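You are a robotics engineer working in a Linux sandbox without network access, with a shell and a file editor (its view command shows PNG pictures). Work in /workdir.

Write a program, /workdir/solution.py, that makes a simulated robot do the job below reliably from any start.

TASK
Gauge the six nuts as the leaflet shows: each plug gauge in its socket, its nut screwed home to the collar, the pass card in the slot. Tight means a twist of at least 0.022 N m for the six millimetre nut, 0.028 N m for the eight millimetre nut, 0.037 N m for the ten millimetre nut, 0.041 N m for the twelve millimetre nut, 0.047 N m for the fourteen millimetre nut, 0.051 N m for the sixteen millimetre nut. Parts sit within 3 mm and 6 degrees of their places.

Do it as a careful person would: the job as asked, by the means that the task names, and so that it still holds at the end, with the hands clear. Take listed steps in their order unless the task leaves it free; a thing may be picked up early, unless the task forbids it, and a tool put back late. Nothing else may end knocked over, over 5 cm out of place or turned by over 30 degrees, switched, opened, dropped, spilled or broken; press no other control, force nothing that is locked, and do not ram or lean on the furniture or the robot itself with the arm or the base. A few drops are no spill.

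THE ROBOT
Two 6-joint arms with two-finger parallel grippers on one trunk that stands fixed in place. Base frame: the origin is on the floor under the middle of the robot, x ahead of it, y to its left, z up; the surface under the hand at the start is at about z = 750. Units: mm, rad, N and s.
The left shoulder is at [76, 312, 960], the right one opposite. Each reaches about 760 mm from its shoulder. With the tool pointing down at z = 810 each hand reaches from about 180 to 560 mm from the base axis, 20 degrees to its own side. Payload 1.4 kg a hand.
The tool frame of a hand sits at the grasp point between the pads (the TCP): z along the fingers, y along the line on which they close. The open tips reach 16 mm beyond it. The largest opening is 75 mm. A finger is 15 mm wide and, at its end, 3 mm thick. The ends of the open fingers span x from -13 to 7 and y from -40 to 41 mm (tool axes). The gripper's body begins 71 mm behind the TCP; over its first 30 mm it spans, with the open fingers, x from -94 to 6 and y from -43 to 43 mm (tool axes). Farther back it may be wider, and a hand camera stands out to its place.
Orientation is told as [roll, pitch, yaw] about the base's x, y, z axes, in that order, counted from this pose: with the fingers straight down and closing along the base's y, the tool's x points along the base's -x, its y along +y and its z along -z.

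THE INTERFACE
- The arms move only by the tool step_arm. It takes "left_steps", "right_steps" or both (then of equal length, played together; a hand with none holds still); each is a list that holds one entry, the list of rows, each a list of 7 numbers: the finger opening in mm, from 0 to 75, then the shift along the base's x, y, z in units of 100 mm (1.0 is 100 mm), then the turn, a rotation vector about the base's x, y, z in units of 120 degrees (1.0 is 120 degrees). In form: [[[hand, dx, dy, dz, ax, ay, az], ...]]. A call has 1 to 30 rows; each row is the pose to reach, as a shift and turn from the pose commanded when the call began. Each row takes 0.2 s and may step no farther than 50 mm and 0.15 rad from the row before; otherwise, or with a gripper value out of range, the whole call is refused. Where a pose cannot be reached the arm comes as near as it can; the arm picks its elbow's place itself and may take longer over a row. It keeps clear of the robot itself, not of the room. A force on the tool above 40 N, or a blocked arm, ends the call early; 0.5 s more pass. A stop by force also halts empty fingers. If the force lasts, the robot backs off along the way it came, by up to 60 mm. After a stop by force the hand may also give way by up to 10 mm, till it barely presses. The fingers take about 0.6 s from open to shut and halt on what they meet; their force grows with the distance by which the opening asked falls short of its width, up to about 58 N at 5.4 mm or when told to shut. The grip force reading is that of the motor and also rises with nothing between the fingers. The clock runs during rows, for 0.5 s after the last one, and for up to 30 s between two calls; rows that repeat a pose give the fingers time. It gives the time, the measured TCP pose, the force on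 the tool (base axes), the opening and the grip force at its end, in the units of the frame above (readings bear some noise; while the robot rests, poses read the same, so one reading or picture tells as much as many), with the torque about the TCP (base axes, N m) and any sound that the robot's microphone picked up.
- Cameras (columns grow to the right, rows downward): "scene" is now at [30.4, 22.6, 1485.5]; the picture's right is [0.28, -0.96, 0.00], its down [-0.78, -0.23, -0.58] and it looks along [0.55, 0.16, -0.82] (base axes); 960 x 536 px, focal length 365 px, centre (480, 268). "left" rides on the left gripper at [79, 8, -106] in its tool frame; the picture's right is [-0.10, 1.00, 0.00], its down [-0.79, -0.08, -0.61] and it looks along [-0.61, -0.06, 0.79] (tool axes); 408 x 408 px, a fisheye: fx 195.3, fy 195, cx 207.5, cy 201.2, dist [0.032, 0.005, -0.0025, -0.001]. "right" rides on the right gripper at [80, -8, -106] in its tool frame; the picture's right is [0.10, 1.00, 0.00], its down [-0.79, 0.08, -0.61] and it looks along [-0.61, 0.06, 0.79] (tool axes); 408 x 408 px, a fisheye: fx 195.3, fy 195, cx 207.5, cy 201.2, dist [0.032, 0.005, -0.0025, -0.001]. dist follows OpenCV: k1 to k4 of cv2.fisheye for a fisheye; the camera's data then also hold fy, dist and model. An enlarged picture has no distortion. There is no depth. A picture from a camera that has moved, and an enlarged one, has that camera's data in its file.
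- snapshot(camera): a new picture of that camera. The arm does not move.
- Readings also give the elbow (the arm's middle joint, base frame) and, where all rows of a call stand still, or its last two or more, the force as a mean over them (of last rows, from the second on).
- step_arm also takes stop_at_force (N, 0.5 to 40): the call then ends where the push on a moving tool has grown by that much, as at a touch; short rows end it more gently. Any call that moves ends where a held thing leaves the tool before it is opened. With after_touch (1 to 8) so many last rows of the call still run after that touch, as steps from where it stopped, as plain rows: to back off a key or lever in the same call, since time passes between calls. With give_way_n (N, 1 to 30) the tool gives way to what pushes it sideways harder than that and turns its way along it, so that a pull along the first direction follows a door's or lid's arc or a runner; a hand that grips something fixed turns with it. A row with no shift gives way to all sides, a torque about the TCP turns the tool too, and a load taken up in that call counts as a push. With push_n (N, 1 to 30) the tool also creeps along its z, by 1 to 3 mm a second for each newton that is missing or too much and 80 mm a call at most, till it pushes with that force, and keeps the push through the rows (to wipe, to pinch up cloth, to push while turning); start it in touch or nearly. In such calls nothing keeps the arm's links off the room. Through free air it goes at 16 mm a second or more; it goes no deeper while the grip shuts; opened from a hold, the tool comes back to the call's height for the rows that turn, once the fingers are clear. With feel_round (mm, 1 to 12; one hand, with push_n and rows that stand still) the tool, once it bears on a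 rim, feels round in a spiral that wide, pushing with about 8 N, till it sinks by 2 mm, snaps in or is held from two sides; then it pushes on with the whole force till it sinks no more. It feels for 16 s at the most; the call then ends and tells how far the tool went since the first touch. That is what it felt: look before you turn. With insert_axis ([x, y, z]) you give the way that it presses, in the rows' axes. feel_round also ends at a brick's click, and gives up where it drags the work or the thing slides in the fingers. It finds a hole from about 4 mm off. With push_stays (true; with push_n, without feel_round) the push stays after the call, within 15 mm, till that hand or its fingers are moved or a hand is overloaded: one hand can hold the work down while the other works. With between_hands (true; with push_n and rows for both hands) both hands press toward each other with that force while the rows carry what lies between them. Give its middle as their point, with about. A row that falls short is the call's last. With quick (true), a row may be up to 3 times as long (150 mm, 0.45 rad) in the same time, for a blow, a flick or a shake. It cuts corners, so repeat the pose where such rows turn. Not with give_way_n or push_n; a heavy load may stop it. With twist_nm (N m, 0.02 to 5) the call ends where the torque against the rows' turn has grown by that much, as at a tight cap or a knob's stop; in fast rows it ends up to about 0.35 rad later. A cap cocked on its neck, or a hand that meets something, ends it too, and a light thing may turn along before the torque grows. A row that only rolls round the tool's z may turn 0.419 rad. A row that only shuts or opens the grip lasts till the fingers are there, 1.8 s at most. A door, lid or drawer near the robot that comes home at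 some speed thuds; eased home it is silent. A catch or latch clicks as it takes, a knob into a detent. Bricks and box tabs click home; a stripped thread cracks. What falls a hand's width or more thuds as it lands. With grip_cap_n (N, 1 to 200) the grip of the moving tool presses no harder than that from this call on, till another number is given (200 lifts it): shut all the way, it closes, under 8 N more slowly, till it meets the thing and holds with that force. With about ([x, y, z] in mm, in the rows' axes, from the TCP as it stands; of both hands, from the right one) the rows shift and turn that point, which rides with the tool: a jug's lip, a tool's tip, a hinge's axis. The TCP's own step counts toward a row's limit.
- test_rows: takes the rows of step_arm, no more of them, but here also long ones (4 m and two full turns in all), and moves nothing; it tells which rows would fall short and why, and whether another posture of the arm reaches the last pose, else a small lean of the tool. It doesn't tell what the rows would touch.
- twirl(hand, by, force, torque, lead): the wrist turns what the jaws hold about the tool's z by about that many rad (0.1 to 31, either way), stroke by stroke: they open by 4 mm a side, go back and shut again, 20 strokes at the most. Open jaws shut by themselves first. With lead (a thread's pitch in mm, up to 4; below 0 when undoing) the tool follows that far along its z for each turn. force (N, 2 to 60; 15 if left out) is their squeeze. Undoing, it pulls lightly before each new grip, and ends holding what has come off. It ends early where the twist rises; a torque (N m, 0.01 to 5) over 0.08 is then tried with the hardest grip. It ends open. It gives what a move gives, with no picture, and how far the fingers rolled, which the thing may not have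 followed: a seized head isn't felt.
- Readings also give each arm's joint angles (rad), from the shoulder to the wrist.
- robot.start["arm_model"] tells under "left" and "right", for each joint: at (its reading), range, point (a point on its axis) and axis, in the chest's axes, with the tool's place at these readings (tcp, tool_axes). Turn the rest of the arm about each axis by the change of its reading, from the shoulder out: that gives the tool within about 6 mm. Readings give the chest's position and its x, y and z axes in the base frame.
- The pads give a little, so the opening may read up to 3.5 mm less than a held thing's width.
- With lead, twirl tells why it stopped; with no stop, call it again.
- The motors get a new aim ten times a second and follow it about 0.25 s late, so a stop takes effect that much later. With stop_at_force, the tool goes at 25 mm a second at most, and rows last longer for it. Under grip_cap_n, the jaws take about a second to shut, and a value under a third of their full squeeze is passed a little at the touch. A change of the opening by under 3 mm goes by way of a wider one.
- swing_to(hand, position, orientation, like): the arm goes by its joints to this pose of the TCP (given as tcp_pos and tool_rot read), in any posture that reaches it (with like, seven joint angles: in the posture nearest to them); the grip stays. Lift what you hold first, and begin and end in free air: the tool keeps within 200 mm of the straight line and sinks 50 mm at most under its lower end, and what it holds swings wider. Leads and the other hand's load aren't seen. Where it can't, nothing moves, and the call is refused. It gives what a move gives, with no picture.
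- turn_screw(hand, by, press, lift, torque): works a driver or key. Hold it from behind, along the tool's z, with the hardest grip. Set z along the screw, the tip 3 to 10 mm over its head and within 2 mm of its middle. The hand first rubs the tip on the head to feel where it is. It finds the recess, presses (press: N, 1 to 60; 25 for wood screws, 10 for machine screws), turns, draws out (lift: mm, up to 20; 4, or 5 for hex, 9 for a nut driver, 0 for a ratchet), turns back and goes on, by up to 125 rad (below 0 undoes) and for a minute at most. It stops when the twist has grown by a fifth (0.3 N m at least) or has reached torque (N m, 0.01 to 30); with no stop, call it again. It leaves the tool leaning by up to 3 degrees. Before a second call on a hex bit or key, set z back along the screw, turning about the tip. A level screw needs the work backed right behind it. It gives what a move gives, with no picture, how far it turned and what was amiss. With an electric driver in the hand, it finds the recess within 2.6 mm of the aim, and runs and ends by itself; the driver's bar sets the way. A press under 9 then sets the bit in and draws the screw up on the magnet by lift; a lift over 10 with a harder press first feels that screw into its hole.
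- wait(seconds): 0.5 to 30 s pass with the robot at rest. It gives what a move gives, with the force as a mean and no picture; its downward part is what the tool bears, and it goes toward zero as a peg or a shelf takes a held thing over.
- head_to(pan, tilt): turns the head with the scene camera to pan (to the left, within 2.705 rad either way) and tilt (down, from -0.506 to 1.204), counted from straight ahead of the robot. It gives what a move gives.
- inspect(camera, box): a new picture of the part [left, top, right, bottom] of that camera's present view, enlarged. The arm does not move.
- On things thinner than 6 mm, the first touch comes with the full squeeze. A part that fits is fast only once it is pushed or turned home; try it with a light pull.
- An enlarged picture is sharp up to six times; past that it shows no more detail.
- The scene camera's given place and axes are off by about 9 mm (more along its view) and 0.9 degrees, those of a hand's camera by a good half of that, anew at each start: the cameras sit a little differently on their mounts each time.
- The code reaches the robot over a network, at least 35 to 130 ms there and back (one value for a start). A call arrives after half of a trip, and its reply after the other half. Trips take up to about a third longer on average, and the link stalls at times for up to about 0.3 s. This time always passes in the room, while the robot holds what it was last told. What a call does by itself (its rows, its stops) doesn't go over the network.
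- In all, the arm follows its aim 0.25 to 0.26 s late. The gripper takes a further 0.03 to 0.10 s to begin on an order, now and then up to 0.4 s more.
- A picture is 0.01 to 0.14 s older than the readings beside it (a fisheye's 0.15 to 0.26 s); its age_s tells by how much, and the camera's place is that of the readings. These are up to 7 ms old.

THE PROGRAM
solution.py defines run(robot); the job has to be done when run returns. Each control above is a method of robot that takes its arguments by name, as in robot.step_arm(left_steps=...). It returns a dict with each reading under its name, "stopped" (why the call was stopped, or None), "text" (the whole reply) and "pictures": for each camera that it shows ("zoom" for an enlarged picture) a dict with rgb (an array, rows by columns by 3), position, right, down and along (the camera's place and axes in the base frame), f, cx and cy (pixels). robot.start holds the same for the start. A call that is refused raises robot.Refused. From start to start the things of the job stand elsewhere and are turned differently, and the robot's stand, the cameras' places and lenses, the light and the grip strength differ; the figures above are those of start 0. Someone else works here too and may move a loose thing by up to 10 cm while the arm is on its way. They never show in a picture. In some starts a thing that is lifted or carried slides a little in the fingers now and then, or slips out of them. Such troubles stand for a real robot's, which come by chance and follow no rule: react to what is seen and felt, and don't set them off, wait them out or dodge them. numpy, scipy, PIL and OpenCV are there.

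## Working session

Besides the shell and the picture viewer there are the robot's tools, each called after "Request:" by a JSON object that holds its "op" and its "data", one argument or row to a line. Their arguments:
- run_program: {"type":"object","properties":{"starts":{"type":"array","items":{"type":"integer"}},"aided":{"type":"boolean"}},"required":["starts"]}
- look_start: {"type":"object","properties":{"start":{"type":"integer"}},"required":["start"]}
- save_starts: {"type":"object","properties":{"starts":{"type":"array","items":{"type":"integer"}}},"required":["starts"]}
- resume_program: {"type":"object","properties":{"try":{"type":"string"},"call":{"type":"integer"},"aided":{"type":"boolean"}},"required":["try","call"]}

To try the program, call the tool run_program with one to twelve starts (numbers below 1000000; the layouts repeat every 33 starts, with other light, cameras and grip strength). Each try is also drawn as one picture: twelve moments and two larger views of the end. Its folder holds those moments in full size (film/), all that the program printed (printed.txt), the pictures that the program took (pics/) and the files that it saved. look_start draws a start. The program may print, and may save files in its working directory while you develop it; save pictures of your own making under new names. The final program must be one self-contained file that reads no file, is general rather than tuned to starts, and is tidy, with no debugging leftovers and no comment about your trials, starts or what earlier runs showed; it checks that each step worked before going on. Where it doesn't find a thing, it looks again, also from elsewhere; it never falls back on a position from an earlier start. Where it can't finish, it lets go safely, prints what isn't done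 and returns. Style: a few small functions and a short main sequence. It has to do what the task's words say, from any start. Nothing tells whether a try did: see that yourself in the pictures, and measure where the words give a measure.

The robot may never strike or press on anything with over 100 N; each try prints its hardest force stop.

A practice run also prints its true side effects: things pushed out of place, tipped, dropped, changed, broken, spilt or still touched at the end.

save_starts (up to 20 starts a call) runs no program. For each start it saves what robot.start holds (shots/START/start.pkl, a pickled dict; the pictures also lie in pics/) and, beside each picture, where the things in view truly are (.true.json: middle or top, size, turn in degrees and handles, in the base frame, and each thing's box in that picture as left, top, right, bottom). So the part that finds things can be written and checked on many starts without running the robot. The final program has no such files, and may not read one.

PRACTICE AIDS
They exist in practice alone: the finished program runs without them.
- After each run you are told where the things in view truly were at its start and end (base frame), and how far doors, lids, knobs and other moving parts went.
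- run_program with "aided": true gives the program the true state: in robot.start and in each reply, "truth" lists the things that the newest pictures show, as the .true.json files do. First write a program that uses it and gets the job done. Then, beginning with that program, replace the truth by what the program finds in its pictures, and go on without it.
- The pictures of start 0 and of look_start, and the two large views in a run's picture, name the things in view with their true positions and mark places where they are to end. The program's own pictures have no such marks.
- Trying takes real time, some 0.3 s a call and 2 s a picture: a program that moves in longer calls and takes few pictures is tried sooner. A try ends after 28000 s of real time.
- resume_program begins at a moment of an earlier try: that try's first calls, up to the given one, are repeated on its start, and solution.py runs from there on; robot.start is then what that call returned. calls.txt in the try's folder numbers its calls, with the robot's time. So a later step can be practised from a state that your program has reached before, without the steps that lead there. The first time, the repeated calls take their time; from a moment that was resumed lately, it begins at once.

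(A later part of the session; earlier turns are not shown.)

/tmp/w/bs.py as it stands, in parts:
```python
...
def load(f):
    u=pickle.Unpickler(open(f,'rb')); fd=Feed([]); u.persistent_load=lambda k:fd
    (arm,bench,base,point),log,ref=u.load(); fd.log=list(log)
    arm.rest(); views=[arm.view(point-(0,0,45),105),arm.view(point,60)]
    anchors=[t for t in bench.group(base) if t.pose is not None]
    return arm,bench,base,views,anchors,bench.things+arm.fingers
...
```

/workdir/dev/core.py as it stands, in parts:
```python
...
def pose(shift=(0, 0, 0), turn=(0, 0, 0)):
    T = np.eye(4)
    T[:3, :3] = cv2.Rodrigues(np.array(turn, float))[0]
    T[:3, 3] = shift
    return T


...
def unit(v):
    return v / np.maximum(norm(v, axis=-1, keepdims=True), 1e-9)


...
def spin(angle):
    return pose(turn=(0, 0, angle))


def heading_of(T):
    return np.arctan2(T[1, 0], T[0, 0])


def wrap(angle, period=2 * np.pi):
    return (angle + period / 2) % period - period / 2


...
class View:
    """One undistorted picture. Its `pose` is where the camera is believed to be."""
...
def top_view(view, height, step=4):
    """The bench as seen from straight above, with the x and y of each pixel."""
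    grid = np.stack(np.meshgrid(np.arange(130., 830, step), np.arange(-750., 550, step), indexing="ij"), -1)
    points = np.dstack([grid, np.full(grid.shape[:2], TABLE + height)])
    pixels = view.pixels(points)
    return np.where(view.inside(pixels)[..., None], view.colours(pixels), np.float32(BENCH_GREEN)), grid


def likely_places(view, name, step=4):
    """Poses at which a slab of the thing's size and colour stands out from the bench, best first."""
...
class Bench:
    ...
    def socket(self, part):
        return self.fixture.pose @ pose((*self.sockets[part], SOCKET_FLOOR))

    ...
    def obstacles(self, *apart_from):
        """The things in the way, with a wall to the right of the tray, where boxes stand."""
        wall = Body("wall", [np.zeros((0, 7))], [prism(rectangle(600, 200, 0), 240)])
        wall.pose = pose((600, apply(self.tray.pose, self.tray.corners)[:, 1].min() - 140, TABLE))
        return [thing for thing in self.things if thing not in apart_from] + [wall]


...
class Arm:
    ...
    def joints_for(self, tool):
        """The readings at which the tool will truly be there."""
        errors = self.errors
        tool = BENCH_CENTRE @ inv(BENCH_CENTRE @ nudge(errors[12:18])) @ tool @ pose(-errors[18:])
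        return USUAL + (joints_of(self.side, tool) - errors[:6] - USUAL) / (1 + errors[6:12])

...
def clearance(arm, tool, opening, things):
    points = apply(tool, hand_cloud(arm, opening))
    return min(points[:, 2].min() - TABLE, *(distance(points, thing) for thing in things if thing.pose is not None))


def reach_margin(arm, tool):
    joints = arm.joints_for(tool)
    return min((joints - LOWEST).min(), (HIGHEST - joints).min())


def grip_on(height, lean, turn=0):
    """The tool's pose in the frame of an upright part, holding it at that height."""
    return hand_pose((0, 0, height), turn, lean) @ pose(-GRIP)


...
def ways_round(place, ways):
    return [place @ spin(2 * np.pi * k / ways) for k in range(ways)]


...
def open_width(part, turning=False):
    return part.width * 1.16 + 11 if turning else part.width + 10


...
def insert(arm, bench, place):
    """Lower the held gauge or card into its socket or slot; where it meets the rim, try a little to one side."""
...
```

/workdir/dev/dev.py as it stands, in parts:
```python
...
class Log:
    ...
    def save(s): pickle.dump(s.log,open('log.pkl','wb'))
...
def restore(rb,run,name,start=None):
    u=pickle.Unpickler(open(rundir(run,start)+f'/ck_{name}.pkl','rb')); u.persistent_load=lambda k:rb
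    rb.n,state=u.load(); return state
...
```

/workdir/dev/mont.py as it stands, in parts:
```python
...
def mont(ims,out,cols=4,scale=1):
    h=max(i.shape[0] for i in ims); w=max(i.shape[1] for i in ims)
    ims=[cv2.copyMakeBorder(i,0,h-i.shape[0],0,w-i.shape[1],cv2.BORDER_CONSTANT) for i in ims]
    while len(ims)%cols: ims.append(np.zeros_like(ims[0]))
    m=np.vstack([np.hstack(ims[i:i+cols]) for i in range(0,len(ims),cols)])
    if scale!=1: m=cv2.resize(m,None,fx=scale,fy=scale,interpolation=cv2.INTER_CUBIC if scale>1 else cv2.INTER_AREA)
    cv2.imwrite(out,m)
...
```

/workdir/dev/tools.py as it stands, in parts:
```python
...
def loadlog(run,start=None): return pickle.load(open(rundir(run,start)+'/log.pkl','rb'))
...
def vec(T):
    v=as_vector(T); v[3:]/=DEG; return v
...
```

View /workdir/runs/025_start47/film.png

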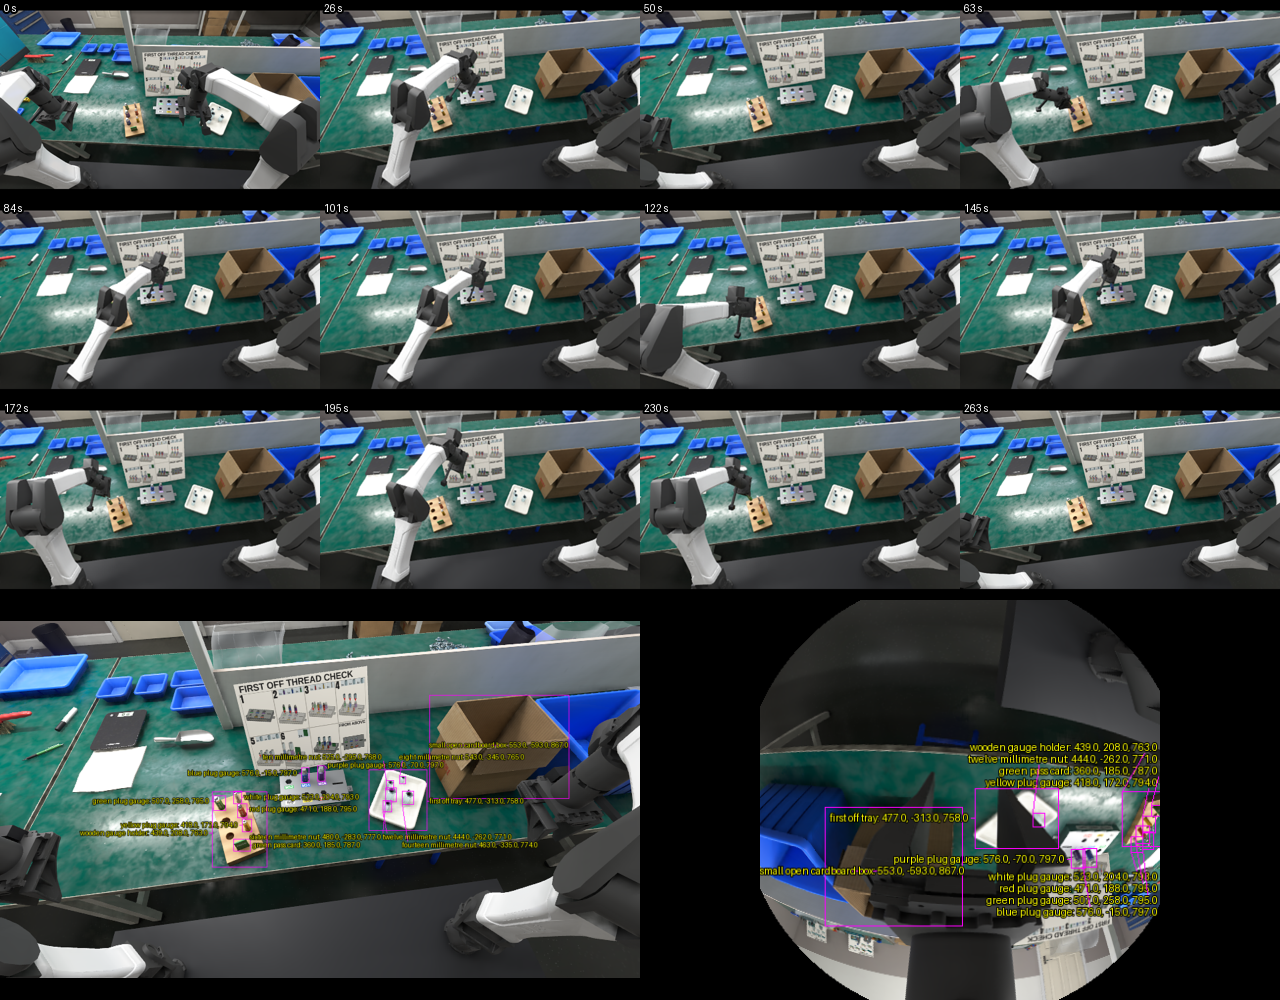

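```bash
cd /workdir; cat > /tmp/w/lg.py <<'E'
import sys; sys.path.insert(0,'/workdir/dev')
from dev import *
run,st,side,lo,hi=int(sys.argv[1]),int(sys.argv[2]),sys.argv[3],int(sys.argv[4]),int(sys.argv[5])
L=loadlog(run,st)
for i in range(lo,min(hi,len(L))):
    n,k,r=L[i]
    if n in('step_arm','wait'):
        rows=k.get(side+'_steps',[[[0]*7]])[0]
        print(i,n[:4],len(rows),(np.array(rows[-1][1:4])*100).round(1),r[side+'_tcp_pos'],r[side+'_tool_rot'],'F',r[side+'_wrist_force'],'q',r[side+'_joint angles'],'STOP' if r['stopped'] else '')
E
python3 /tmp/w/lg.py 25 47 left 155 190; echo; python3 /tmp/w/lg.py 25 50 right 1596 1640
```

```text
155 step 2 [ 1.5 -0.1  9.1] [504.6, 255.7, 858.1] [0.012, -0.496, -0.25] F [0.2, -0.7, -1.5] q [0.089, 0.48, 0.0, 1.752, 0.417, 1.506, -0.141] 
156 step 20 [  62.5 -226.8  112. ] [571.0, 29.7, 974.0] [0.01, -0.67, -0.527] F [-5.7, 2.3, -3.2] q [0.485, 0.841, 0.0, 0.756, 0.874, 1.555, -0.033] 
157 wait 1 [0 0 0] [571.0, 29.7, 974.1] [0.01, -0.67, -0.527] F [-5.4, 3.6, -3.5] q [0.485, 0.841, 0.0, 0.756, 0.874, 1.555, -0.033] 
160 step 8 [   5.6    0.3 -102.5] [574.4, 30.4, 866.5] [0.0, -0.48, -0.52] F [-8.5, 4.0, -2.8] q [0.48, 1.122, 0.0, 0.588, 0.951, 1.552, -0.035] 
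161 step 2 [-0.8  0.5 -4. ] [575.8, 29.1, 869.0] [0.0, -0.484, -0.52] F [-1.8, 1.0, 0.0] q [0.48, 1.136, 0.0, 0.552, 0.97, 1.552, -0.035] 
162 step 2 [ 0.5  0.3 -1.7] [577.3, 28.6, 869.0] [-0.005, -0.491, -0.518] F [-10.8, 5.2, -1.3] q [0.48, 1.136, 0.0, 0.552, 0.963, 1.548, -0.035] 
163 step 2 [-0.7  0.7 -1.7] [575.9, 29.8, 865.7] [-0.005, -0.48, -0.518] F [-10.3, 4.8, -0.7] q [0.478, 1.141, 0.0, 0.555, 0.967, 1.548, -0.035] 
164 wait 1 [0 0 0] [575.3, 30.3, 865.0] [-0.005, -0.476, -0.518] F [-9.0, 4.7, -2.1] q [0.478, 1.138, 0.0, 0.562, 0.965, 1.548, -0.035] 
165 wait 1 [0 0 0] [575.4, 30.3, 865.0] [-0.005, -0.476, -0.518] F [-8.6, 3.9, -2.3] q [0.478, 1.138, 0.0, 0.562, 0.965, 1.548, -0.035] 
168 step 2 [ 4.7 -3.  -4.9] [583.6, 24.2, 867.9] [-0.003, -0.509, -0.52] F [-2.7, 1.7, -1.5] q [0.48, 1.178, 0.0, 0.482, 0.974, 1.546, -0.035] 
169 step 2 [-4.   2.3 -8.8] [577.1, 28.7, 856.5] [-0.005, -0.471, -0.518] F [-35.1, 16.7, -5.3] q [0.48, 1.175, 0.0, 0.524, 0.972, 1.546, -0.035] 
170 step 2 [ 0.1  0.4 -0.3] [575.9, 29.5, 853.7] [-0.007, -0.462, -0.518] F [-28.0, 14.2, -3.5] q [0.478, 1.183, 0.0, 0.515, 0.983, 1.546, -0.035] 
171 step 2 [-0.1 -0.2 -0. ] [575.7, 29.1, 853.7] [-0.007, -0.462, -0.518] F [-27.4, 13.7, -3.6] q [0.48, 1.183, 0.0, 0.515, 0.983, 1.546, -0.035] 
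172 step 2 [ 0.1  0.1 -0. ] [575.7, 29.1, 853.8] [-0.005, -0.462, -0.518] F [-25.5, 13.6, -3.5] q [0.48, 1.183, 0.0, 0.515, 0.983, 1.546, -0.035] 
173 step 2 [0.1 0.1 0. ] [572.5, 31.4, 841.8] [-0.007, -0.433, -0.518] F [11.4, -6.0, 1.5] q [0.478, 1.21, 0.0, 0.503, 0.998, 1.546, -0.035] STOP
174 step 2 [-0. -0. -0.] [577.4, 28.8, 854.2] [-0.005, -0.466, -0.518] F [9.1, -5.5, 3.2] q [0.478, 1.19, 0.0, 0.499, 0.986, 1.546, -0.035] 
175 step 2 [ 5.1 -2.3 21.5] [579.5, 28.3, 878.2] [-0.003, -0.499, -0.518] F [-20.9, 11.5, -4.5] q [0.478, 1.157, 0.0, 0.476, 1.009, 1.548, -0.035] 
176 step 2 [-4.   1.7  0.2] [571.8, 29.8, 861.0] [-0.005, -0.456, -0.522] F [-9.3, 5.4, -2.7] q [0.482, 1.161, 0.0, 0.527, 0.998, 1.548, -0.037] STOP
177 step 2 [ 0.  0. -0.] [569.9, 32.0, 850.7] [-0.007, -0.431, -0.52] F [11.1, -6.1, 0.1] q [0.48, 1.19, 0.0, 0.503, 1.018, 1.548, -0.037] 
178 step 2 [-1.8  2.5 -1.2] [574.1, 30.9, 873.0] [-0.005, -0.47, -0.519] F [-16.7, 8.6, -1.1] q [0.478, 1.166, 0.0, 0.475, 1.033, 1.546, -0.037] 
179 step 2 [-4.3  2.4  0.3] [574.4, 31.1, 864.7] [-0.006, -0.464, -0.518] F [2.5, -1.7, -0.9] q [0.478, 1.162, 0.0, 0.51, 1.004, 1.546, -0.037] STOP
180 step 2 [-0. -0. -0.] [569.0, 34.2, 855.0] [-0.007, -0.427, -0.518] F [10.6, -5.6, 0.8] q [0.478, 1.187, 0.0, 0.494, 1.033, 1.546, -0.037] 
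181 step 2 [-5.4  3.2 -0.6] [556.6, 40.2, 855.0] [-0.01, -0.374, -0.517] F [9.5, -5.2, 3.3] q [0.478, 1.178, 0.0, 0.499, 1.093, 1.546, -0.037] STOP
182 step 2 [-0. -0. -0.] [555.1, 41.1, 852.4] [-0.011, -0.363, -0.516] F [9.5, -5.2, 1.9] q [0.478, 1.185, 0.0, 0.492, 1.101, 1.546, -0.037] 
183 step 2 [-1.4  1.1  6.5] [555.7, 40.4, 862.4] [-0.011, -0.377, -0.519] F [7.6, -4.6, -0.1] q [0.478, 1.168, 0.0, 0.489, 1.108, 1.546, -0.037] STOP
184 step 2 [-0. -0. -0.] [552.6, 42.1, 859.5] [-0.01, -0.363, -0.517] F [5.6, -3.8, -0.5] q [0.478, 1.164, 0.0, 0.506, 1.11, 1.546, -0.037] 
185 step 2 [-3.   2.   6.2] [548.3, 45.1, 869.5] [-0.009, -0.351, -0.516] F [-23.8, 12.5, -6.8] q [0.478, 1.148, 0.0, 0.497, 1.147, 1.55, -0.037] 
186 step 2 [ 0.1 -0.6  5.7] [535.5, 52.2, 852.7] [-0.009, -0.279, -0.517] F [3.1, -2.5, -1.0] q [0.476, 1.161, 0.0, 0.529, 1.173, 1.552, -0.037] STOP
187 step 19 [-21.9 201.7 112.5] [520.0, 250.3, 968.7] [0.016, -0.504, -0.255] F [4.1, 0.3, 0.0] q [0.099, 0.443, 0.0, 1.361, 0.836, 1.511, -0.136] 
188 step 8 [  -0.    -0.4 -105. ] [518.7, 248.8, 865.9] [0.012, -0.51, -0.253] F [-0.4, 0.1, -0.7] q [0.101, 0.51, 0.0, 1.681, 0.445, 1.51, -0.133] 
189 step 2 [-4.3  3.  -4.4] [514.2, 250.9, 860.6] [0.009, -0.485, -0.249] F [-1.0, -0.5, -1.8] q [0.098, 0.517, 0.0, 1.682, 0.459, 1.508, -0.134] 

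1596 step 2 [1.  0.1 1.4] [468.3, 179.6, 842.0] [0.014, -0.668, 0.996] F [0.3, 0.6, -1.2] q [0.846, 1.185, 0.0, 0.632, 0.663, 1.464, -0.119] 
1597 step 27 [  85.5 -351.   107.4] [555.8, -169.6, 958.7] [-0.115, -0.773, 1.66] F [-0.3, 1.6, 1.8] q [0.093, 0.915, 0.0, 0.656, 1.407, 0.805, -1.454] 
1598 wait 1 [0 0 0] [553.7, -169.7, 955.6] [-0.097, -0.773, 1.648] F [5.8, -0.5, 1.6] q [0.093, 0.915, 0.0, 0.667, 1.407, 0.805, -1.454] 
1599 wait 1 [0 0 0] [553.7, -169.7, 955.5] [-0.097, -0.773, 1.648] F [5.3, 0.3, 1.5] q [0.093, 0.915, 0.0, 0.668, 1.407, 0.805, -1.454] 
1602 step 8 [  1.7  -3.2 -95.7] [557.2, -173.0, 858.7] [0.122, -0.745, 1.499] F [7.6, -0.5, 0.4] q [0.091, 1.178, 0.0, 0.543, 1.438, 0.817, -1.464] 
1603 step 2 [-0.4 -0.6 -1.9] [553.4, -173.9, 853.0] [0.141, -0.743, 1.487] F [-5.0, -0.2, -1.0] q [0.089, 1.166, 0.0, 0.59, 1.417, 0.817, -1.464] 
1604 step 2 [ 1.2 -0.   0.9] [556.1, -174.3, 855.1] [0.122, -0.744, 1.499] F [3.4, 0.0, -0.4] q [0.089, 1.159, 0.0, 0.593, 1.407, 0.819, -1.466] 
1605 wait 1 [0 0 0] [555.7, -173.3, 854.7] [0.124, -0.744, 1.499] F [-4.7, -0.5, -0.3] q [0.089, 1.161, 0.0, 0.593, 1.407, 0.819, -1.464] 
1606 wait 1 [0 0 0] [555.8, -173.3, 854.7] [0.122, -0.744, 1.499] F [-3.7, 0.3, -0.6] q [0.089, 1.161, 0.0, 0.593, 1.407, 0.819, -1.464] 
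1609 step 2 [10.   1.3 -4.7] [562.2, -171.8, 842.8] [0.15, -0.74, 1.48] F [3.3, 1.1, -1.5] q [0.093, 1.339, 0.0, 0.284, 1.555, 0.819, -1.461] 
1610 step 2 [ 1.5 -0.5  5.1] [571.2, -172.4, 867.0] [0.063, -0.754, 1.538] F [-2.7, -0.3, 0.4] q [0.089, 1.286, 0.0, 0.293, 1.536, 0.815, -1.463] 
1611 step 3 [ -5.7  -0.5 -14.1] [554.4, -173.7, 828.0] [0.215, -0.733, 1.437] F [2.4, 0.5, -1.3] q [0.089, 1.37, 0.0, 0.284, 1.574, 0.817, -1.466] 
1612 step 4 [ 6.8  0.7 11.5] [573.9, -172.7, 864.9] [0.047, -0.754, 1.552] F [-4.3, -0.8, 1.2] q [0.087, 1.283, 0.0, 0.307, 1.515, 0.817, -1.468] 
1613 step 3 [-4.8  0.3 -8.2] [560.5, -173.1, 835.4] [0.168, -0.74, 1.471] F [2.7, 1.2, -2.6] q [0.089, 1.361, 0.0, 0.271, 1.564, 0.817, -1.468] 
1614 step 3 [4.4 0.7 8.3] [573.9, -171.7, 866.4] [0.047, -0.752, 1.548] F [-3.3, 0.5, 1.8] q [0.091, 1.29, 0.0, 0.286, 1.524, 0.819, -1.461] 
1615 step 3 [ -8.   -0.4 -13.5] [568.3, -172.4, 849.9] [0.105, -0.764, 1.512] F [4.5, -0.6, 0.4] q [0.086, 1.302, 0.0, 0.337, 1.51, 0.801, -1.47] 
1616 step 2 [-2.4  1.3 -5. ] [554.2, -170.4, 828.3] [0.21, -0.725, 1.44] F [4.0, 0.0, -0.4] q [0.098, 1.342, 0.0, 0.335, 1.541, 0.826, -1.452] 
1617 step 2 [ 0.5 -2.1 -4.1] [569.5, -171.0, 838.7] [0.114, -0.737, 1.501] F [3.3, 0.6, 2.6] q [0.094, 1.34, 0.0, 0.293, 1.511, 0.827, -1.452] 
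1618 step 2 [-0. -0. -2.] [573.5, -169.7, 846.1] [0.077, -0.749, 1.529] F [1.4, 0.4, 2.2] q [0.094, 1.314, 0.0, 0.318, 1.487, 0.82, -1.457] 
1619 step 2 [-1.2 -1.8 -1.4] [583.6, -170.0, 859.1] [-0.018, -0.758, 1.599] F [-5.5, 0.8, 3.0] q [0.091, 1.232, 0.0, 0.435, 1.391, 0.817, -1.468] 
1620 step 2 [19.7  3.9 13.6] [579.1, -169.7, 850.9] [0.022, -0.756, 1.567] F [4.4, -0.5, 2.0] q [0.093, 1.25, 0.0, 0.429, 1.403, 0.817, -1.463] 
1621 step 3 [-17.5  -3.5   4. ] [556.1, -174.2, 838.9] [0.189, -0.728, 1.454] F [2.5, 0.1, 1.2] q [0.091, 1.332, 0.0, 0.312, 1.564, 0.826, -1.463] 
1622 step 3 [ 3.2  0.9 10. ] [565.2, -173.8, 863.8] [0.085, -0.742, 1.527] F [-7.7, -1.4, -0.6] q [0.089, 1.23, 0.0, 0.415, 1.491, 0.826, -1.47] 
1623 step 2 [ -4.6   0.5 -10.1] [559.7, -172.3, 850.4] [0.147, -0.736, 1.485] F [-2.5, -0.9, 0.0] q [0.093, 1.293, 0.0, 0.346, 1.539, 0.824, -1.464] 
1624 step 2 [ 0.4 -0.6  0.5] [562.7, -173.1, 847.3] [0.14, -0.744, 1.487] F [2.2, 0.0, 1.7] q [0.089, 1.316, 0.0, 0.314, 1.545, 0.817, -1.466] 
1625 step 2 [-0.1  0.2  0. ] [562.8, -173.0, 847.6] [0.14, -0.745, 1.489] F [3.9, -0.3, 0.7] q [0.089, 1.314, 0.0, 0.314, 1.543, 0.817, -1.466] 
1626 step 2 [1.  0.2 5.9] [558.8, -172.4, 851.4] [0.154, -0.744, 1.478] F [-5.6, -1.6, 0.8] q [0.091, 1.279, 0.0, 0.372, 1.529, 0.815, -1.463] 
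1627 step 2 [-1.  -0.7 -6. ] [558.3, -172.9, 849.0] [0.159, -0.746, 1.473] F [-7.2, -0.3, -0.8] q [0.087, 1.269, 0.0, 0.403, 1.513, 0.813, -1.464] 
1628 wait 1 [0 0 0] [558.6, -173.1, 849.4] [0.155, -0.745, 1.475] F [-6.5, -0.3, -1.1] q [0.087, 1.269, 0.0, 0.4, 1.513, 0.813, -1.464] 
1629 wait 1 [0 0 0] [558.7, -173.1, 849.5] [0.155, -0.745, 1.475] F [-6.1, 0.4, -1.1] q [0.087, 1.269, 0.0, 0.4, 1.513, 0.813, -1.464] 
1632 step 5 [-0.8  5.3 -6.6] [561.2, -168.9, 848.0] [0.134, -0.738, 1.499] F [-1.8, 0.1, 1.9] q [0.099, 1.283, 0.0, 0.375, 1.51, 0.824, -1.463] 
1633 step 5 [-0.1 -0.4 -0.3] [561.2, -168.8, 848.0] [0.138, -0.738, 1.496] F [2.6, 0.4, 1.4] q [0.099, 1.297, 0.0, 0.346, 1.527, 0.824, -1.461] 
1634 step 5 [-0.1 -0.5 -0.4] [559.6, -168.5, 846.1] [0.154, -0.73, 1.485] F [-1.9, -0.2, 3.3] q [0.101, 1.312, 0.0, 0.321, 1.543, 0.829, -1.456] 
1635 step 5 [ 0.3 -0.8 -0. ] [559.0, -169.7, 848.1] [0.157, -0.73, 1.477] F [-2.7, 0.9, 1.2] q [0.099, 1.3, 0.0, 0.337, 1.541, 0.827, -1.452] 
1636 step 5 [ 0.4 -0.7 -0.1] [561.6, -168.9, 848.1] [0.134, -0.73, 1.497] F [3.1, 0.6, 2.6] q [0.101, 1.295, 0.0, 0.347, 1.524, 0.831, -1.457] 
1637 step 5 [0.  0.5 0.1] [560.4, -169.0, 847.8] [0.134, -0.73, 1.501] F [-4.2, 0.3, 0.3] q [0.101, 1.274, 0.0, 0.391, 1.504, 0.831, -1.463] 
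1638 step 5 [ 0.1 -0.4  0.1] [560.5, -169.0, 847.9] [0.138, -0.729, 1.499] F [3.7, -0.1, 2.0] q [0.101, 1.297, 0.0, 0.346, 1.529, 0.831, -1.463] 
1639 step 2 [ 1.9 -0.1 -9.1] [569.3, -168.5, 855.0] [0.077, -0.745, 1.538] F [-6.4, -1.3, 4.2] q [0.098, 1.26, 0.0, 0.389, 1.473, 0.822, -1.463] 
```

```bash
cd /workdir; cat > /tmp/w/el.py <<'E'
import sys; sys.path.insert(0,'/workdir/dev')
from dev import *
D=[]
for d in sorted(glob.glob('/workdir/runs/02[05]_*')):
    L=pickle.load(open(d+'/log.pkl','rb')); mn={}
    for i,(n,k,r) in enumerate(L):
        if n=='step_arm':
            for s in('left','right'):
                if s+'_steps' in k:
                    q=r[s+'_joint angles']; F=np.array(r[s+'_wrist_force'])
                    D.append((q[3],norm(F[:2]),r[s+'_tcp_pos'][2]))
                    if r[s+'_tcp_pos'][2]<900 and q[3]<mn.get(s,(9,))[0]: mn[s]=(q[3],i)
    print(d[-12:],mn)
D=np.array(D); np.save('/tmp/w/el.npy',D)
for lo,hi in zip([.2,.45,.55,.6,.65,.7,.75,.8,.9,1,1.2],[.45,.55,.6,.65,.7,.75,.8,.9,1,1.2,3]):
    m=(D[:,0]>lo)&(D[:,0]<=hi)
    if m.any(): print(lo,hi,m.sum(),np.percentile(D[m,1],[50,90,99,100]).round(1))
E
python3 /tmp/w/el.py
```

```text
020_start136 {'left': (0.731, 48), 'right': (0.965, 1402)}
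020_start138 {'right': (0.724, 186), 'left': (0.775, 316)}
020_start139 {'right': (0.792, 894), 'left': (0.766, 213)}
020_start141 {'left': (0.62, 96), 'right': (0.661, 1354)}
020_start165 {'left': (0.618, 45), 'right': (0.815, 370)}
020_start166 {'right': (0.976, 143), 'left': (0.752, 967)}
020_start167 {'left': (0.415, 170), 'right': (0.778, 430)}
020_start168 {'right': (0.67, 195), 'left': (0.744, 426)}
020_start170 {'right': (0.682, 1155), 'left': (0.651, 184)}
020_start173 {'right': (0.611, 111), 'left': (0.726, 165)}
020_start175 {'right': (0.66, 36)}
020_start176 {'right': (0.773, 415), 'left': (0.548, 108)}
/025_start45 {'left': (0.85, 602), 'right': (0.867, 399)}
/025_start46 {'left': (0.763, 341), 'right': (0.686, 1506)}
/025_start47 {'left': (0.475, 178)}
/025_start48 {'right': (0.691, 138)}
/025_start49 {'right': (0.614, 33), 'left': (0.571, 160)}
/025_start50 {'left': (0.6, 173), 'right': (0.229, 1816)}
/025_start51 {'left': (0.609, 246), 'right': (0.712, 271)}
/025_start52 {'left': (0.684, 47), 'right': (0.665, 985)}
/025_start53 {'left': (0.859, 335), 'right': (0.763, 966)}
/025_start54 {}
/025_start55 {'left': (0.78, 101), 'right': (0.756, 928)}
0.2 0.45 189 [ 2.9  5.9  9.2 10.4]
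0.45 0.55 45 [ 8.2 25.7 35.6 38.9]
0.55 0.6 44 [ 3.8 11.9 12.6 12.6]
0.6 0.65 120 [ 2.9  9.  13.1 14.1]
0.65 0.7 202 [ 2.7 10.4 13.8 15.2]
0.7 0.75 284 [ 2.7 10.3 13.5 14.3]
0.75 0.8 455 [ 2.7 10.7 13.6 14.9]
0.8 0.9 2350 [ 3.6 11.2 13.3 14.7]
0.9 1 3781 [ 5.2 11.1 12.8 14.1]
1 1.2 5407 [ 3.5  9.7 11.8 13.7]
1.2 3 10921 [ 1.7  6.6  9.3 11.1]
```

```bash
cd /workdir; cat > /tmp/w/op.py <<'E'
import sys; sys.path.insert(0,'/workdir/dev')
from dev import *
class RB: pass
b,A=restore(RB(),25,'M12ga',47); part=b.gauges[12]; things=b.obstacles(part); T=ways_round(b.socket(part),6)
for arm in A[:1]:
  for h in (46,52,58):
    for lean in range(12,70,4):
        g=grip_on(h,lean*DEG)
        f=lambda P:' '.join('%4.0f/%3.0f(%.2f)'%(heading_of(p)/DEG,clearance(arm,p@g,open_width(part),things),arm.joints_for(p@g)[2]) for p in P if reach_margin(arm,p@g)>-.1)
        print(arm.name,h,lean,f(ways_round(part.pose,6)),'|',f(T))
E
python3 /tmp/w/op.py
```

```text
left 46 12  -74/ 16(1.47)  -14/ 16(1.49)   46/ 16(1.47)  106/ 16(1.41) | 
left 46 16  -74/ 16(1.51)  -14/ 16(1.60)   46/ 16(1.54)  106/ 16(1.36) | 
left 46 20  -74/ 16(1.54)  -14/ 16(1.71)   46/ 16(1.60)  106/ 16(1.31) |  -30/ 11(0.53)
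left 46 24  -74/ 16(1.58)  -14/ 16(1.81)   46/ 15(1.67)  106/ 16(1.25) |  -30/ 11(0.83)
left 46 28  -74/ 15(1.61)  -14/ 15(1.90)   46/ 14(1.72)  106/ 15(1.19) |  -30/ 10(1.03)   30/ 10(0.42)
left 46 32  -74/ 15(1.64)  -14/ 15(1.99)   46/ 11(1.78)  106/ 15(1.11) |  -90/ 10(0.50)  -30/ 10(1.19)   30/  9(0.64)
left 46 36  -74/ 15(1.66)  -14/ 15(2.08)   46/  6(1.83) |  -90/ 10(0.66)  -30/ 10(1.33)   30/  8(0.78)
left 46 40  -74/ 16(1.69)  -14/ 16(2.16)   46/  5(1.88) |  -90/ 11(0.76)  -30/ 11(1.45)   30/  9(0.88)
left 46 44  -74/ 16(1.71)  -14/ 16(2.23)   46/  4(1.93) |  -90/ 11(0.85)  -30/ 11(1.55)   30/  9(0.97)
left 46 48  -74/ 16(1.72)  -14/ 16(2.31)   46/  4(1.97) |  -90/ 11(0.92)  -30/ 11(1.65)   30/  9(1.05)
left 46 52  -74/ 16(1.74)  -14/ 16(2.37)   46/  5(2.01) |  -90/ 11(0.99)  -30/ 11(1.73)   30/  8(1.12)
left 46 56  -74/ 16(1.75)  -14/ 16(2.43)   46/  3(2.05) |  -90/  9(1.05)  -30/  8(1.81)   30/  8(1.19)
left 46 60  -74/ 17(1.75)  -14/ 17(2.49)   46/ -6(2.09) |  -90/  9(1.10)  -30/  8(1.88)   30/  8(1.24)
left 46 64  -74/  7(1.75)  -14/  7(2.54)   46/-13(2.13) |  -90/  8(1.15)  -30/  8(1.94)   30/  8(1.30)
left 46 68  -74/ -4(1.75)  -14/ -4(2.57)   46/-13(2.16) |  -90/ -3(1.20)  -30/ -3(1.98)   30/ -3(1.35)
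left 52 12  -74/ 22(1.46)  -14/ 20(1.48)   46/ 21(1.46)  106/ 22(1.40) | 
left 52 16  -74/ 22(1.50)  -14/ 20(1.59)   46/ 20(1.53)  106/ 22(1.35) | 
left 52 20  -74/ 22(1.54)  -14/ 20(1.70)   46/ 19(1.59)  106/ 22(1.30) |  -30/ 17(0.50)
left 52 24  -74/ 22(1.57)  -14/ 21(1.80)   46/ 19(1.66)  106/ 22(1.24) |  -30/ 17(0.82)
left 52 28  -74/ 21(1.60)  -14/ 21(1.89)   46/ 18(1.72)  106/ 21(1.18) |  -30/ 16(1.02)
left 52 32  -74/ 21(1.63)  -14/ 21(1.98)   46/ 16(1.77)  106/ 21(1.10) |  -90/ 16(0.47)  -30/ 16(1.18)   30/ 11(0.62)
left 52 36  -74/ 21(1.66)  -14/ 21(2.07)   46/ 10(1.82) |  -90/ 16(0.64)  -30/ 16(1.32)   30/ 10(0.76)
left 52 40  -74/ 22(1.68)  -14/ 22(2.15)   46/  7(1.87) |  -90/ 17(0.75)  -30/ 17(1.44)   30/ 11(0.87)
left 52 44  -74/ 22(1.70)  -14/ 22(2.23)   46/  6(1.92) |  -90/ 17(0.84)  -30/ 17(1.55)   30/ 10(0.96)
left 52 48  -74/ 22(1.72)  -14/ 22(2.30)   46/  4(1.97) |  -90/ 17(0.91)  -30/ 17(1.64)   30/ 10(1.04)
left 52 52  -74/ 22(1.73)  -14/ 22(2.37)   46/  5(2.01) |  -90/ 17(0.98)  -30/ 17(1.73)   30/ 10(1.11)
left 52 56  -74/ 22(1.74)  -14/ 22(2.43)   46/  4(2.05) |  -90/ 12(1.04)  -30/ 13(1.81)   30/ 10(1.18)
left 52 60  -74/ 23(1.75)  -14/ 23(2.49)   46/ -1(2.09) |  -90/  9(1.10)  -30/  9(1.88)   30/  8(1.24)
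left 52 64  -74/ 13(1.75)  -14/ 13(2.54)   46/-11(2.12) |  -90/  8(1.15)  -30/  9(1.94)   30/  9(1.30)
left 52 68  -74/  2(1.75)  -14/  2(2.58)   46/-13(2.16) |  -90/  3(1.20)  -30/  3(1.99)   30/  3(1.35)
left 58 12  -74/ 24(1.45)  -14/ 22(1.47)   46/ 23(1.45)  106/ 25(1.39) | 
left 58 16  -74/ 25(1.49)  -14/ 22(1.59)   46/ 22(1.52)  106/ 25(1.34) | 
left 58 20  -74/ 25(1.53)  -14/ 22(1.69)   46/ 21(1.59)  106/ 25(1.29) |  -30/ 18(0.46)
left 58 24  -74/ 25(1.56)  -14/ 22(1.79)   46/ 20(1.65)  106/ 25(1.23) |  -30/ 18(0.80)
left 58 28  -74/ 25(1.59)  -14/ 22(1.88)   46/ 19(1.71)  106/ 25(1.17) |  -30/ 19(1.01)
left 58 32  -74/ 25(1.62)  -14/ 25(1.97)   46/ 19(1.76)  106/ 25(1.09) |  -90/ 22(0.43)  -30/ 19(1.17)   30/ 15(0.60)
left 58 36  -74/ 25(1.65)  -14/ 25(2.06)   46/ 14(1.82) |  -90/ 22(0.61)  -30/ 20(1.31)   30/ 14(0.75)
left 58 40  -74/ 25(1.67)  -14/ 25(2.14)   46/  9(1.87) |  -90/ 23(0.73)  -30/ 20(1.43)   30/ 13(0.86)
left 58 44  -74/ 25(1.69)  -14/ 25(2.22)   46/  6(1.91) |  -90/ 23(0.82)  -30/ 21(1.54)   30/ 12(0.95)
left 58 48  -74/ 25(1.71)  -14/ 25(2.30)   46/  5(1.96) |  -90/ 23(0.90)  -30/ 22(1.64)   30/ 12(1.03)
left 58 52  -74/ 25(1.72)  -14/ 25(2.37)   46/  5(2.00) |  -90/ 23(0.97)  -30/ 22(1.73)   30/ 11(1.11)
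left 58 56  -74/ 25(1.74)  -14/ 25(2.43)   46/  4(2.04) |  -90/ 17(1.03)  -30/ 19(1.81)   30/ 11(1.17)
left 58 60  -74/ 25(1.74)  -14/ 25(2.49)   46/  3(2.08) |  -90/  9(1.09)  -30/  9(1.88)   30/ 11(1.24)
left 58 64  -74/ 19(1.75)  -14/ 19(2.54)   46/ -6(2.12) |  -90/  8(1.14)  -30/ 10(1.94)   30/ 10(1.29)
left 58 68  -74/  8(1.75)  -14/  8(2.58)   46/-13(2.16) |  -90/  7(1.20)  -30/  9(1.99)   30/  8(1.35)
```

```bash
cd /workdir; cat dev/t_plan.py; cat > /tmp/w/f54.py <<'E'
import sys; sys.path.insert(0,'/workdir/dev')
from dev import *
L=loadlog(25,54)
print([(i,n) for i,(n,k,r) in enumerate(L)])
ims=[]
for i,(n,k,r) in enumerate(L):
    if n=='snapshot':
        v=View(r['pictures']['scene']); ims.append(r['pictures']['scene']['rgb'][...,::-1])
        print([vec(p)[[0,1,5]] for p in likely_places(v,'fixture')])
    if n=='inspect' and k['camera']=='scene': ims.append(r['pictures']['zoom']['rgb'][...,::-1]); print(k)
mont(ims[:2],'/workdir/pics/a.png',2,.85)
E
python3 /tmp/w/f54.py
```

```text
from dev import *
class RB: pass
def layout(st):
    _,arms=restore(RB(),11,'survey',st); A=list(arms.values()); b=Bench(None); P=pickle.load(open(f'/tmp/w/lay{st}.pkl','rb'))
    for t in b.things: t.pose=P[t.name]
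    return b,A
if __name__=='__main__':
  for st in range(66,78):
    b,A=layout(st); F=b.fixture; t0=time.time(); out=[]
    def show(tag,f):
        try:
            m,a,g,s,t=f(); lean=np.arctan2(g[0,2],-g[2,2])/DEG
            out.append(f'{tag}:{a.name[0]}{lean:.0f}/{m:.0f}'); return t
        except Trouble as e: out.append(f'{tag}:FAIL')
    for s in (16,14,12,10,8,6):
        g=b.gauges[s]; place=F.pose@pose((*SOCKETS[s],SOCKET_FLOOR)); g.pose=place
    for s in (12,14,16,6,8,10):
        n=b.nuts[s]; g=b.gauges[s]; place=g.pose@up(COLLAR_TOP); h=max(n.length*.6,15)
        uv=apply(inv(b.tray.pose),n.pose[:3,3])[:2]
        show(f'n{s}({abs(uv[0]):.0f},{abs(uv[1]):.0f})',lambda:choose_grip(A,b,n,(h,h+3),ways_round(place,24),np.array([-30,0,30])*DEG,g)); n.pose=place
    place=F.pose@pose((*SLOT,SOCKET_FLOOR))
    show('card',lambda:choose_grip(A,b,b.card,(50,),ways_round(place,2)))
    print(st,' '.join(out),round(time.time()-t0))
[(0, 'start'), (1, 'step_arm'), (2, 'step_arm'), (3, 'wait'), (4, 'inspect'), (5, 'step_arm'), (6, 'step_arm'), (7, 'wait'), (8, 'inspect'), (9, 'head_to'), (10, 'snapshot'), (11, 'inspect'), (12, 'inspect'), (13, 'inspect'), (14, 'inspect')]
[array([ 386., -382.,   20.]), array([130., 106.,  90.]), array([130., 206.,  90.]), array([682., 522.,   0.])]
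{'camera': 'scene', 'box': [564.6714449735834, 224.29569139087, 699.1456141981174, 352.1587634821508]}
{'camera': 'scene', 'box': [326.8039355056484, 384.2301170993324, 480.12538435183257, 499.5676480310559]}
{'camera': 'scene', 'box': [260.40364802557195, 391.26353549110877, 422.95922350004105, 508.37377390415503]}
{'camera': 'scene', 'box': [179.60496851259, 171.43117179203466, 283.6470238685136, 274.3142207595343]}
```

View /workdir/pics/a.png

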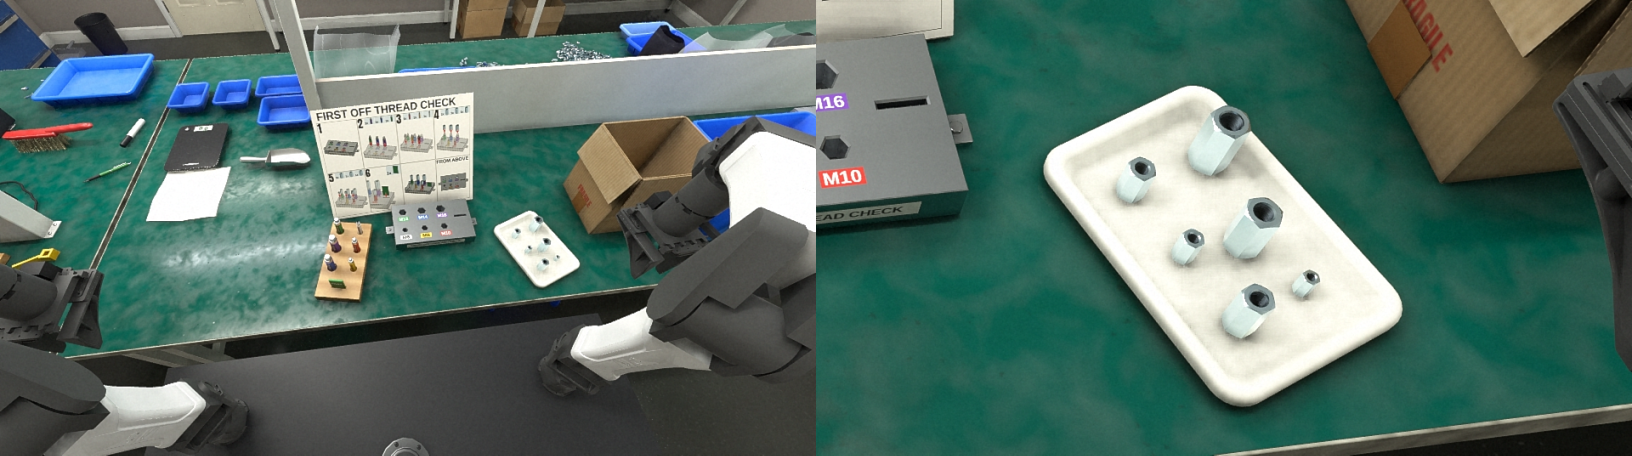

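```bash
cd /workdir; cat > /tmp/w/col.py <<'E'
import sys,re; sys.path.insert(0,'/workdir/dev')
from dev import *
class RB: pass
out={}
for d in sorted(glob.glob('/workdir/runs/0[12]*')):
    run,st=map(int,re.findall(r'\d+',d.split('/')[-1]))
    if st in out or run<11 or not os.path.exists(d+'/log.pkl'): continue
    try: L=loadlog(run,st)
    except Exception as e: continue
    S=[r['pictures']['scene'] for n,k,r in L if n=='snapshot' and k['camera']=='scene']
    ck=glob.glob(d+'/ck_*.pkl'); P=None
    if not S: continue
    if ck:
        try:
            b=restore(RB(),run,ck[0].split('ck_')[1][:-4],st)[0]; P={t.name:t.pose for t in (b.fixture,b.holder,b.tray)}
        except Exception as e: pass
    if st==54: P={'fixture':pose((438,-140,750),(0,0,-np.pi/2)),'holder':pose((404,107,750),(0,0,-101*DEG)),'tray':pose((382,-410,750),(0,0,-70*DEG))}
    if P: out[st]=(S[0],P)
    del L
print(len(out),sorted(out)); pickle.dump(out,open('/tmp/w/scenes.pkl','wb'))
E
time python3 /tmp/w/col.py
cat > /tmp/w/rank.py <<'E'
import sys; sys.path.insert(0,'/workdir/dev')
from dev import *
S=pickle.load(open('/tmp/w/scenes.pkl','rb'))
for name in LOOKS:
    o=[]
    for st,(pic,P) in S.items():
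        pl=likely_places(View(pic),name); d=[norm((p-P[name])[:2,3]) for p in pl]; k=int(np.argmin(d))
        if k>0 or d[k]>22 or abs(wrap(heading_of(pl[k])-heading_of(P[name]),np.pi))>8*DEG: o.append((st,k,round(d[k]),round(wrap(heading_of(pl[k])-heading_of(P[name]),np.pi)/DEG)))
    print(name,o)
E
time python3 /tmp/w/rank.py
```

```text
71 [12, 13, 14, 15, 16, 17, 18, 19, 20, 21, 22, 45, 46, 47, 48, 49, 50, 51, 52, 53, 54, 55, 66, 67, 68, 69, 70, 71, 72, 73, 74, 75, 76, 77, 99, 100, 101, 102, 103, 105, 108, 132, 133, 134, 135, 136, 137, 138, 139, 140, 141, 142, 143, 165, 166, 167, 168, 170, 173, 175, 176, 198, 207, 209, 231, 232, 233, 236, 238, 239, 264]
fixture [(67, 1, 8, 1), (74, 1, 6, 0), (75, 1, 7, 0), (76, 1, 9, 0), (133, 1, 3, 0), (140, 1, 9, 4), (141, 1, 8, 0), (142, 2, 12, 1), (166, 1, 15, -1), (168, 1, 14, 0), (170, 1, 4, 0), (173, 1, 15, 0), (175, 1, 7, 0), (207, 1, 10, 0), (232, 1, 13, -1), (239, 1, 5, 0), (12, 1, 10, 0), (21, 2, 4, 0), (48, 1, 16, 0), (54, 0, 248, -70)]
holder [(103, 1, 5, 0), (173, 1, 3, -1), (233, 1, 3, 2), (239, 1, 5, -2), (12, 1, 3, 0), (13, 2, 10, 0), (14, 1, 7, -2), (18, 1, 7, 0), (21, 1, 3, 1), (45, 1, 11, 1), (52, 2, 3, 2)]
tray [(139, 0, 25, -1)]
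real	0m5.865s
user	0m3.935s
sys	0m1.055s

real	0m28.448s
user	0m27.348s
sys	0m1.217s
```

```bash
cd /workdir; cat > /tmp/w/tv.py <<'E'
import sys; sys.path.insert(0,'/workdir/dev')
from dev import *
S=pickle.load(open('/tmp/w/scenes.pkl','rb')); ims=[]
for st in (54,21,142,13,52,45):
    image,grid=top_view(View(S[st][0]),32); colour=LOOKS['fixture'][1]
    green = image[..., 1] - np.maximum(image[..., 0], image[..., 2] * .9)
    bench = cv2.GaussianBlur(np.float32(green > .08 * image[..., 1]), (0, 0), 1)
    tint = unit(image + 1) - unit(np.float32(colour))
    alike = np.exp(-(tint ** 2).sum(2) / .03) * np.minimum(image.mean(2) / np.mean(colour) * 1.6, 1) * (1 - bench)
    ims+=[np.uint8(image[::-1,::-1,::-1]),np.uint8(np.dstack([alike[::-1,::-1]*255]*3))]
    P=S[st][1]['fixture']; m=(np.abs(grid-P[:2,3])<(55,100)).all(2); print(st,np.median(image[m],0))
mont(ims,'/workdir/pics/a.png',4,1.2)
E
python3 /tmp/w/tv.py
```

```text
54 [141.37 145.09 140.69]
21 [152.24 154.05 156.03]
142 [142.91 148.02 155.3 ]
13 [194.14 195.12 190.39]
52 [202.17 198.2  194.36]
45 [196.06 188.17 186.01]
```

View /workdir/pics/a.png

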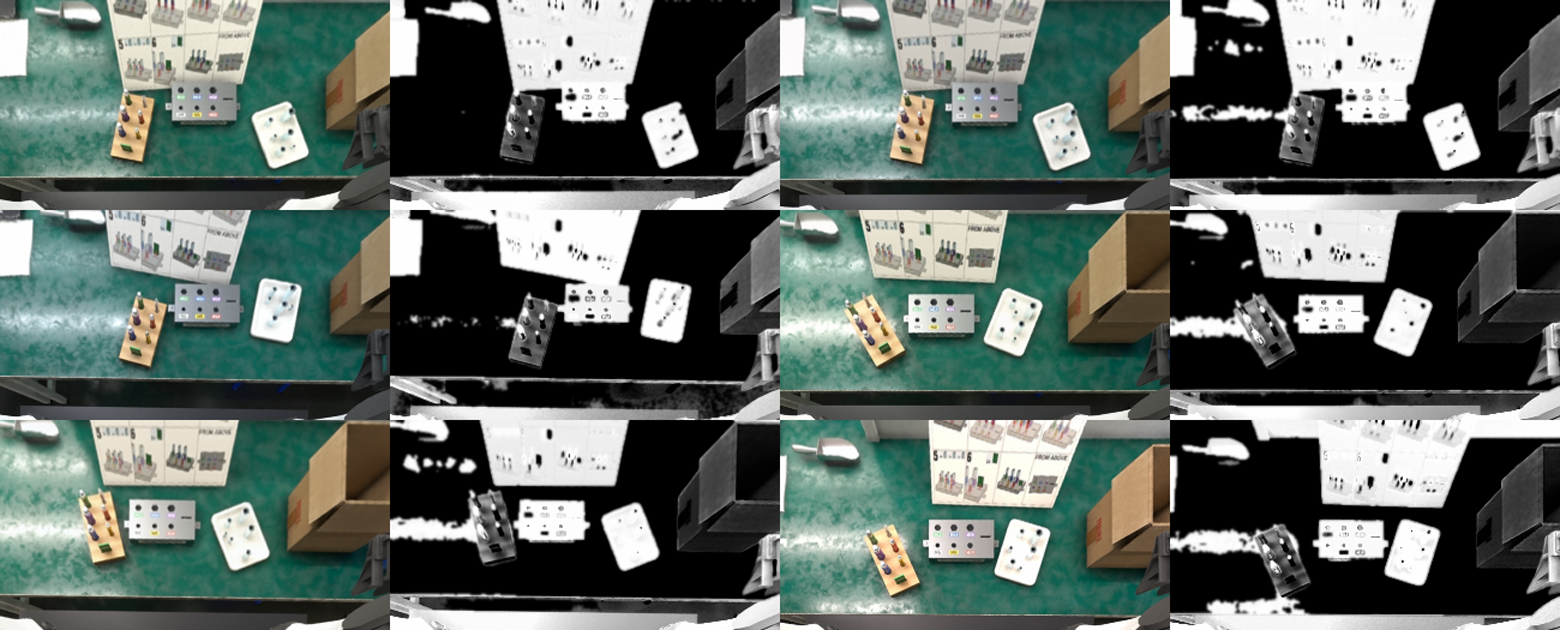

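```bash
cd /workdir; cat > /tmp/w/rank2.py <<'E'
import sys; sys.path.insert(0,'/workdir/dev')
from dev import *
S=pickle.load(open('/tmp/w/scenes.pkl','rb'))
def lp(view, name, W, K, step=4):
    (width, length), colour, height = LOOKS[name]
    image, grid = top_view(view, height, step)
    half = 36
    offsets = np.stack(np.meshgrid(*[np.arange(-half, half + 1.) * step] * 2, indexing="ij"), -1)
    green = image[..., 1] - np.maximum(image[..., 0], image[..., 2] * .9)
    bench = cv2.GaussianBlur(np.float32(green > .08 * image[..., 1]), (0, 0), 1)
    tint = unit(image + 1) - unit(np.float32(colour))
    alike = np.exp(-(tint ** 2).sum(2) / .03) * np.minimum(image.mean(2) / np.mean(colour) * 1.6, 1) * (1 - bench)
    slopes = np.stack(np.gradient(image, axis=(0, 1)), -1)
    def mean(values, where): return cv2.filter2D(np.float32(values), -1, np.float32(where / where.sum()))
    scores = []
    for angle in np.arange(0, 180, 5) * DEG:
        axes = spin(angle)[:2, :2]
        beyond = np.abs(offsets @ axes) - (width / 2, length / 2)
        outside = beyond.max(2)
        across = norm(slopes @ np.float32(axes), axis=2)
        sharp = cv2.dilate(across ** 2 / ((across ** 2).sum(2, keepdims=True) + K ** 2), np.ones((3, 3)))
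        outline = sum(mean(sharp[..., k], (np.abs(beyond[..., k]) < 2.1) & (beyond[..., 1 - k] < 0)) for k in (0, 1))
        scores.append(mean(alike, outside < 0) - .7 * mean(alike, (outside > 0) & (outside < 20)) + W*outline)
    score, angles, places = np.max(scores, 0), np.argmax(scores, 0) * 5 * DEG, []
    score[grid[...,0]<220]=-1
    for _ in range(8):
        best = np.unravel_index(score.argmax(), score.shape)
        places.append((pose((*grid[best], TABLE), (0, 0, angles[best])),score[best]))
        score[norm(grid - grid[best], axis=2) < 60] = -1
    return places
W,K=float(sys.argv[1]),float(sys.argv[2])
for name in LOOKS:
    o=[];M=[]
    for st,(pic,P) in S.items():
        r=lp(View(pic),name,W,K); pl=[p for p,_ in r]; d=[norm((p-P[name])[:2,3]) for p in pl]; k=int(np.argmin(d))
        M.append((r[k][1]-r[3][1],d[k],abs(wrap(heading_of(pl[k])-heading_of(P[name]),np.pi))/DEG))
        if k>0 or d[k]>22 or abs(wrap(heading_of(pl[k])-heading_of(P[name]),np.pi))>8*DEG: o.append((st,k,round(d[k]),round(wrap(heading_of(pl[k])-heading_of(P[name]),np.pi)/DEG)))
    print(W,K,name,np.min(M,0)[0].round(2),np.max(M,0)[1:],o,flush=True)
E
(python3 /tmp/w/rank2.py .5 12 > /tmp/w/m1.txt & python3 /tmp/w/rank2.py 1 12 > /tmp/w/m2.txt; wait); cat /tmp/w/m1.txt /tmp/w/m2.txt
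```

```text
0.5 12.0 fixture 0.2 [56.32  1.56] [(74, 1, 6, 0), (76, 1, 9, 0), (140, 1, 8, -1), (142, 1, 12, 1), (173, 1, 14, 0), (175, 1, 6, 0), (239, 1, 4, 0), (21, 1, 4, 0), (54, 1, 56, 0)]
0.5 12.0 holder 0.34 [17.65  2.8 ] []
0.5 12.0 tray 0.38 [25.43  3.06] [(139, 0, 25, -1)]
1.0 12.0 fixture 0.27 [56.32  1.56] [(74, 1, 6, 0), (140, 1, 8, -1), (173, 1, 14, 0), (175, 1, 2, 0), (239, 1, 4, 0), (54, 1, 56, 0)]
1.0 12.0 holder 0.45 [15.81  2.8 ] []
1.0 12.0 tray 0.53 [25.43  3.26] [(139, 0, 25, -1)]
```

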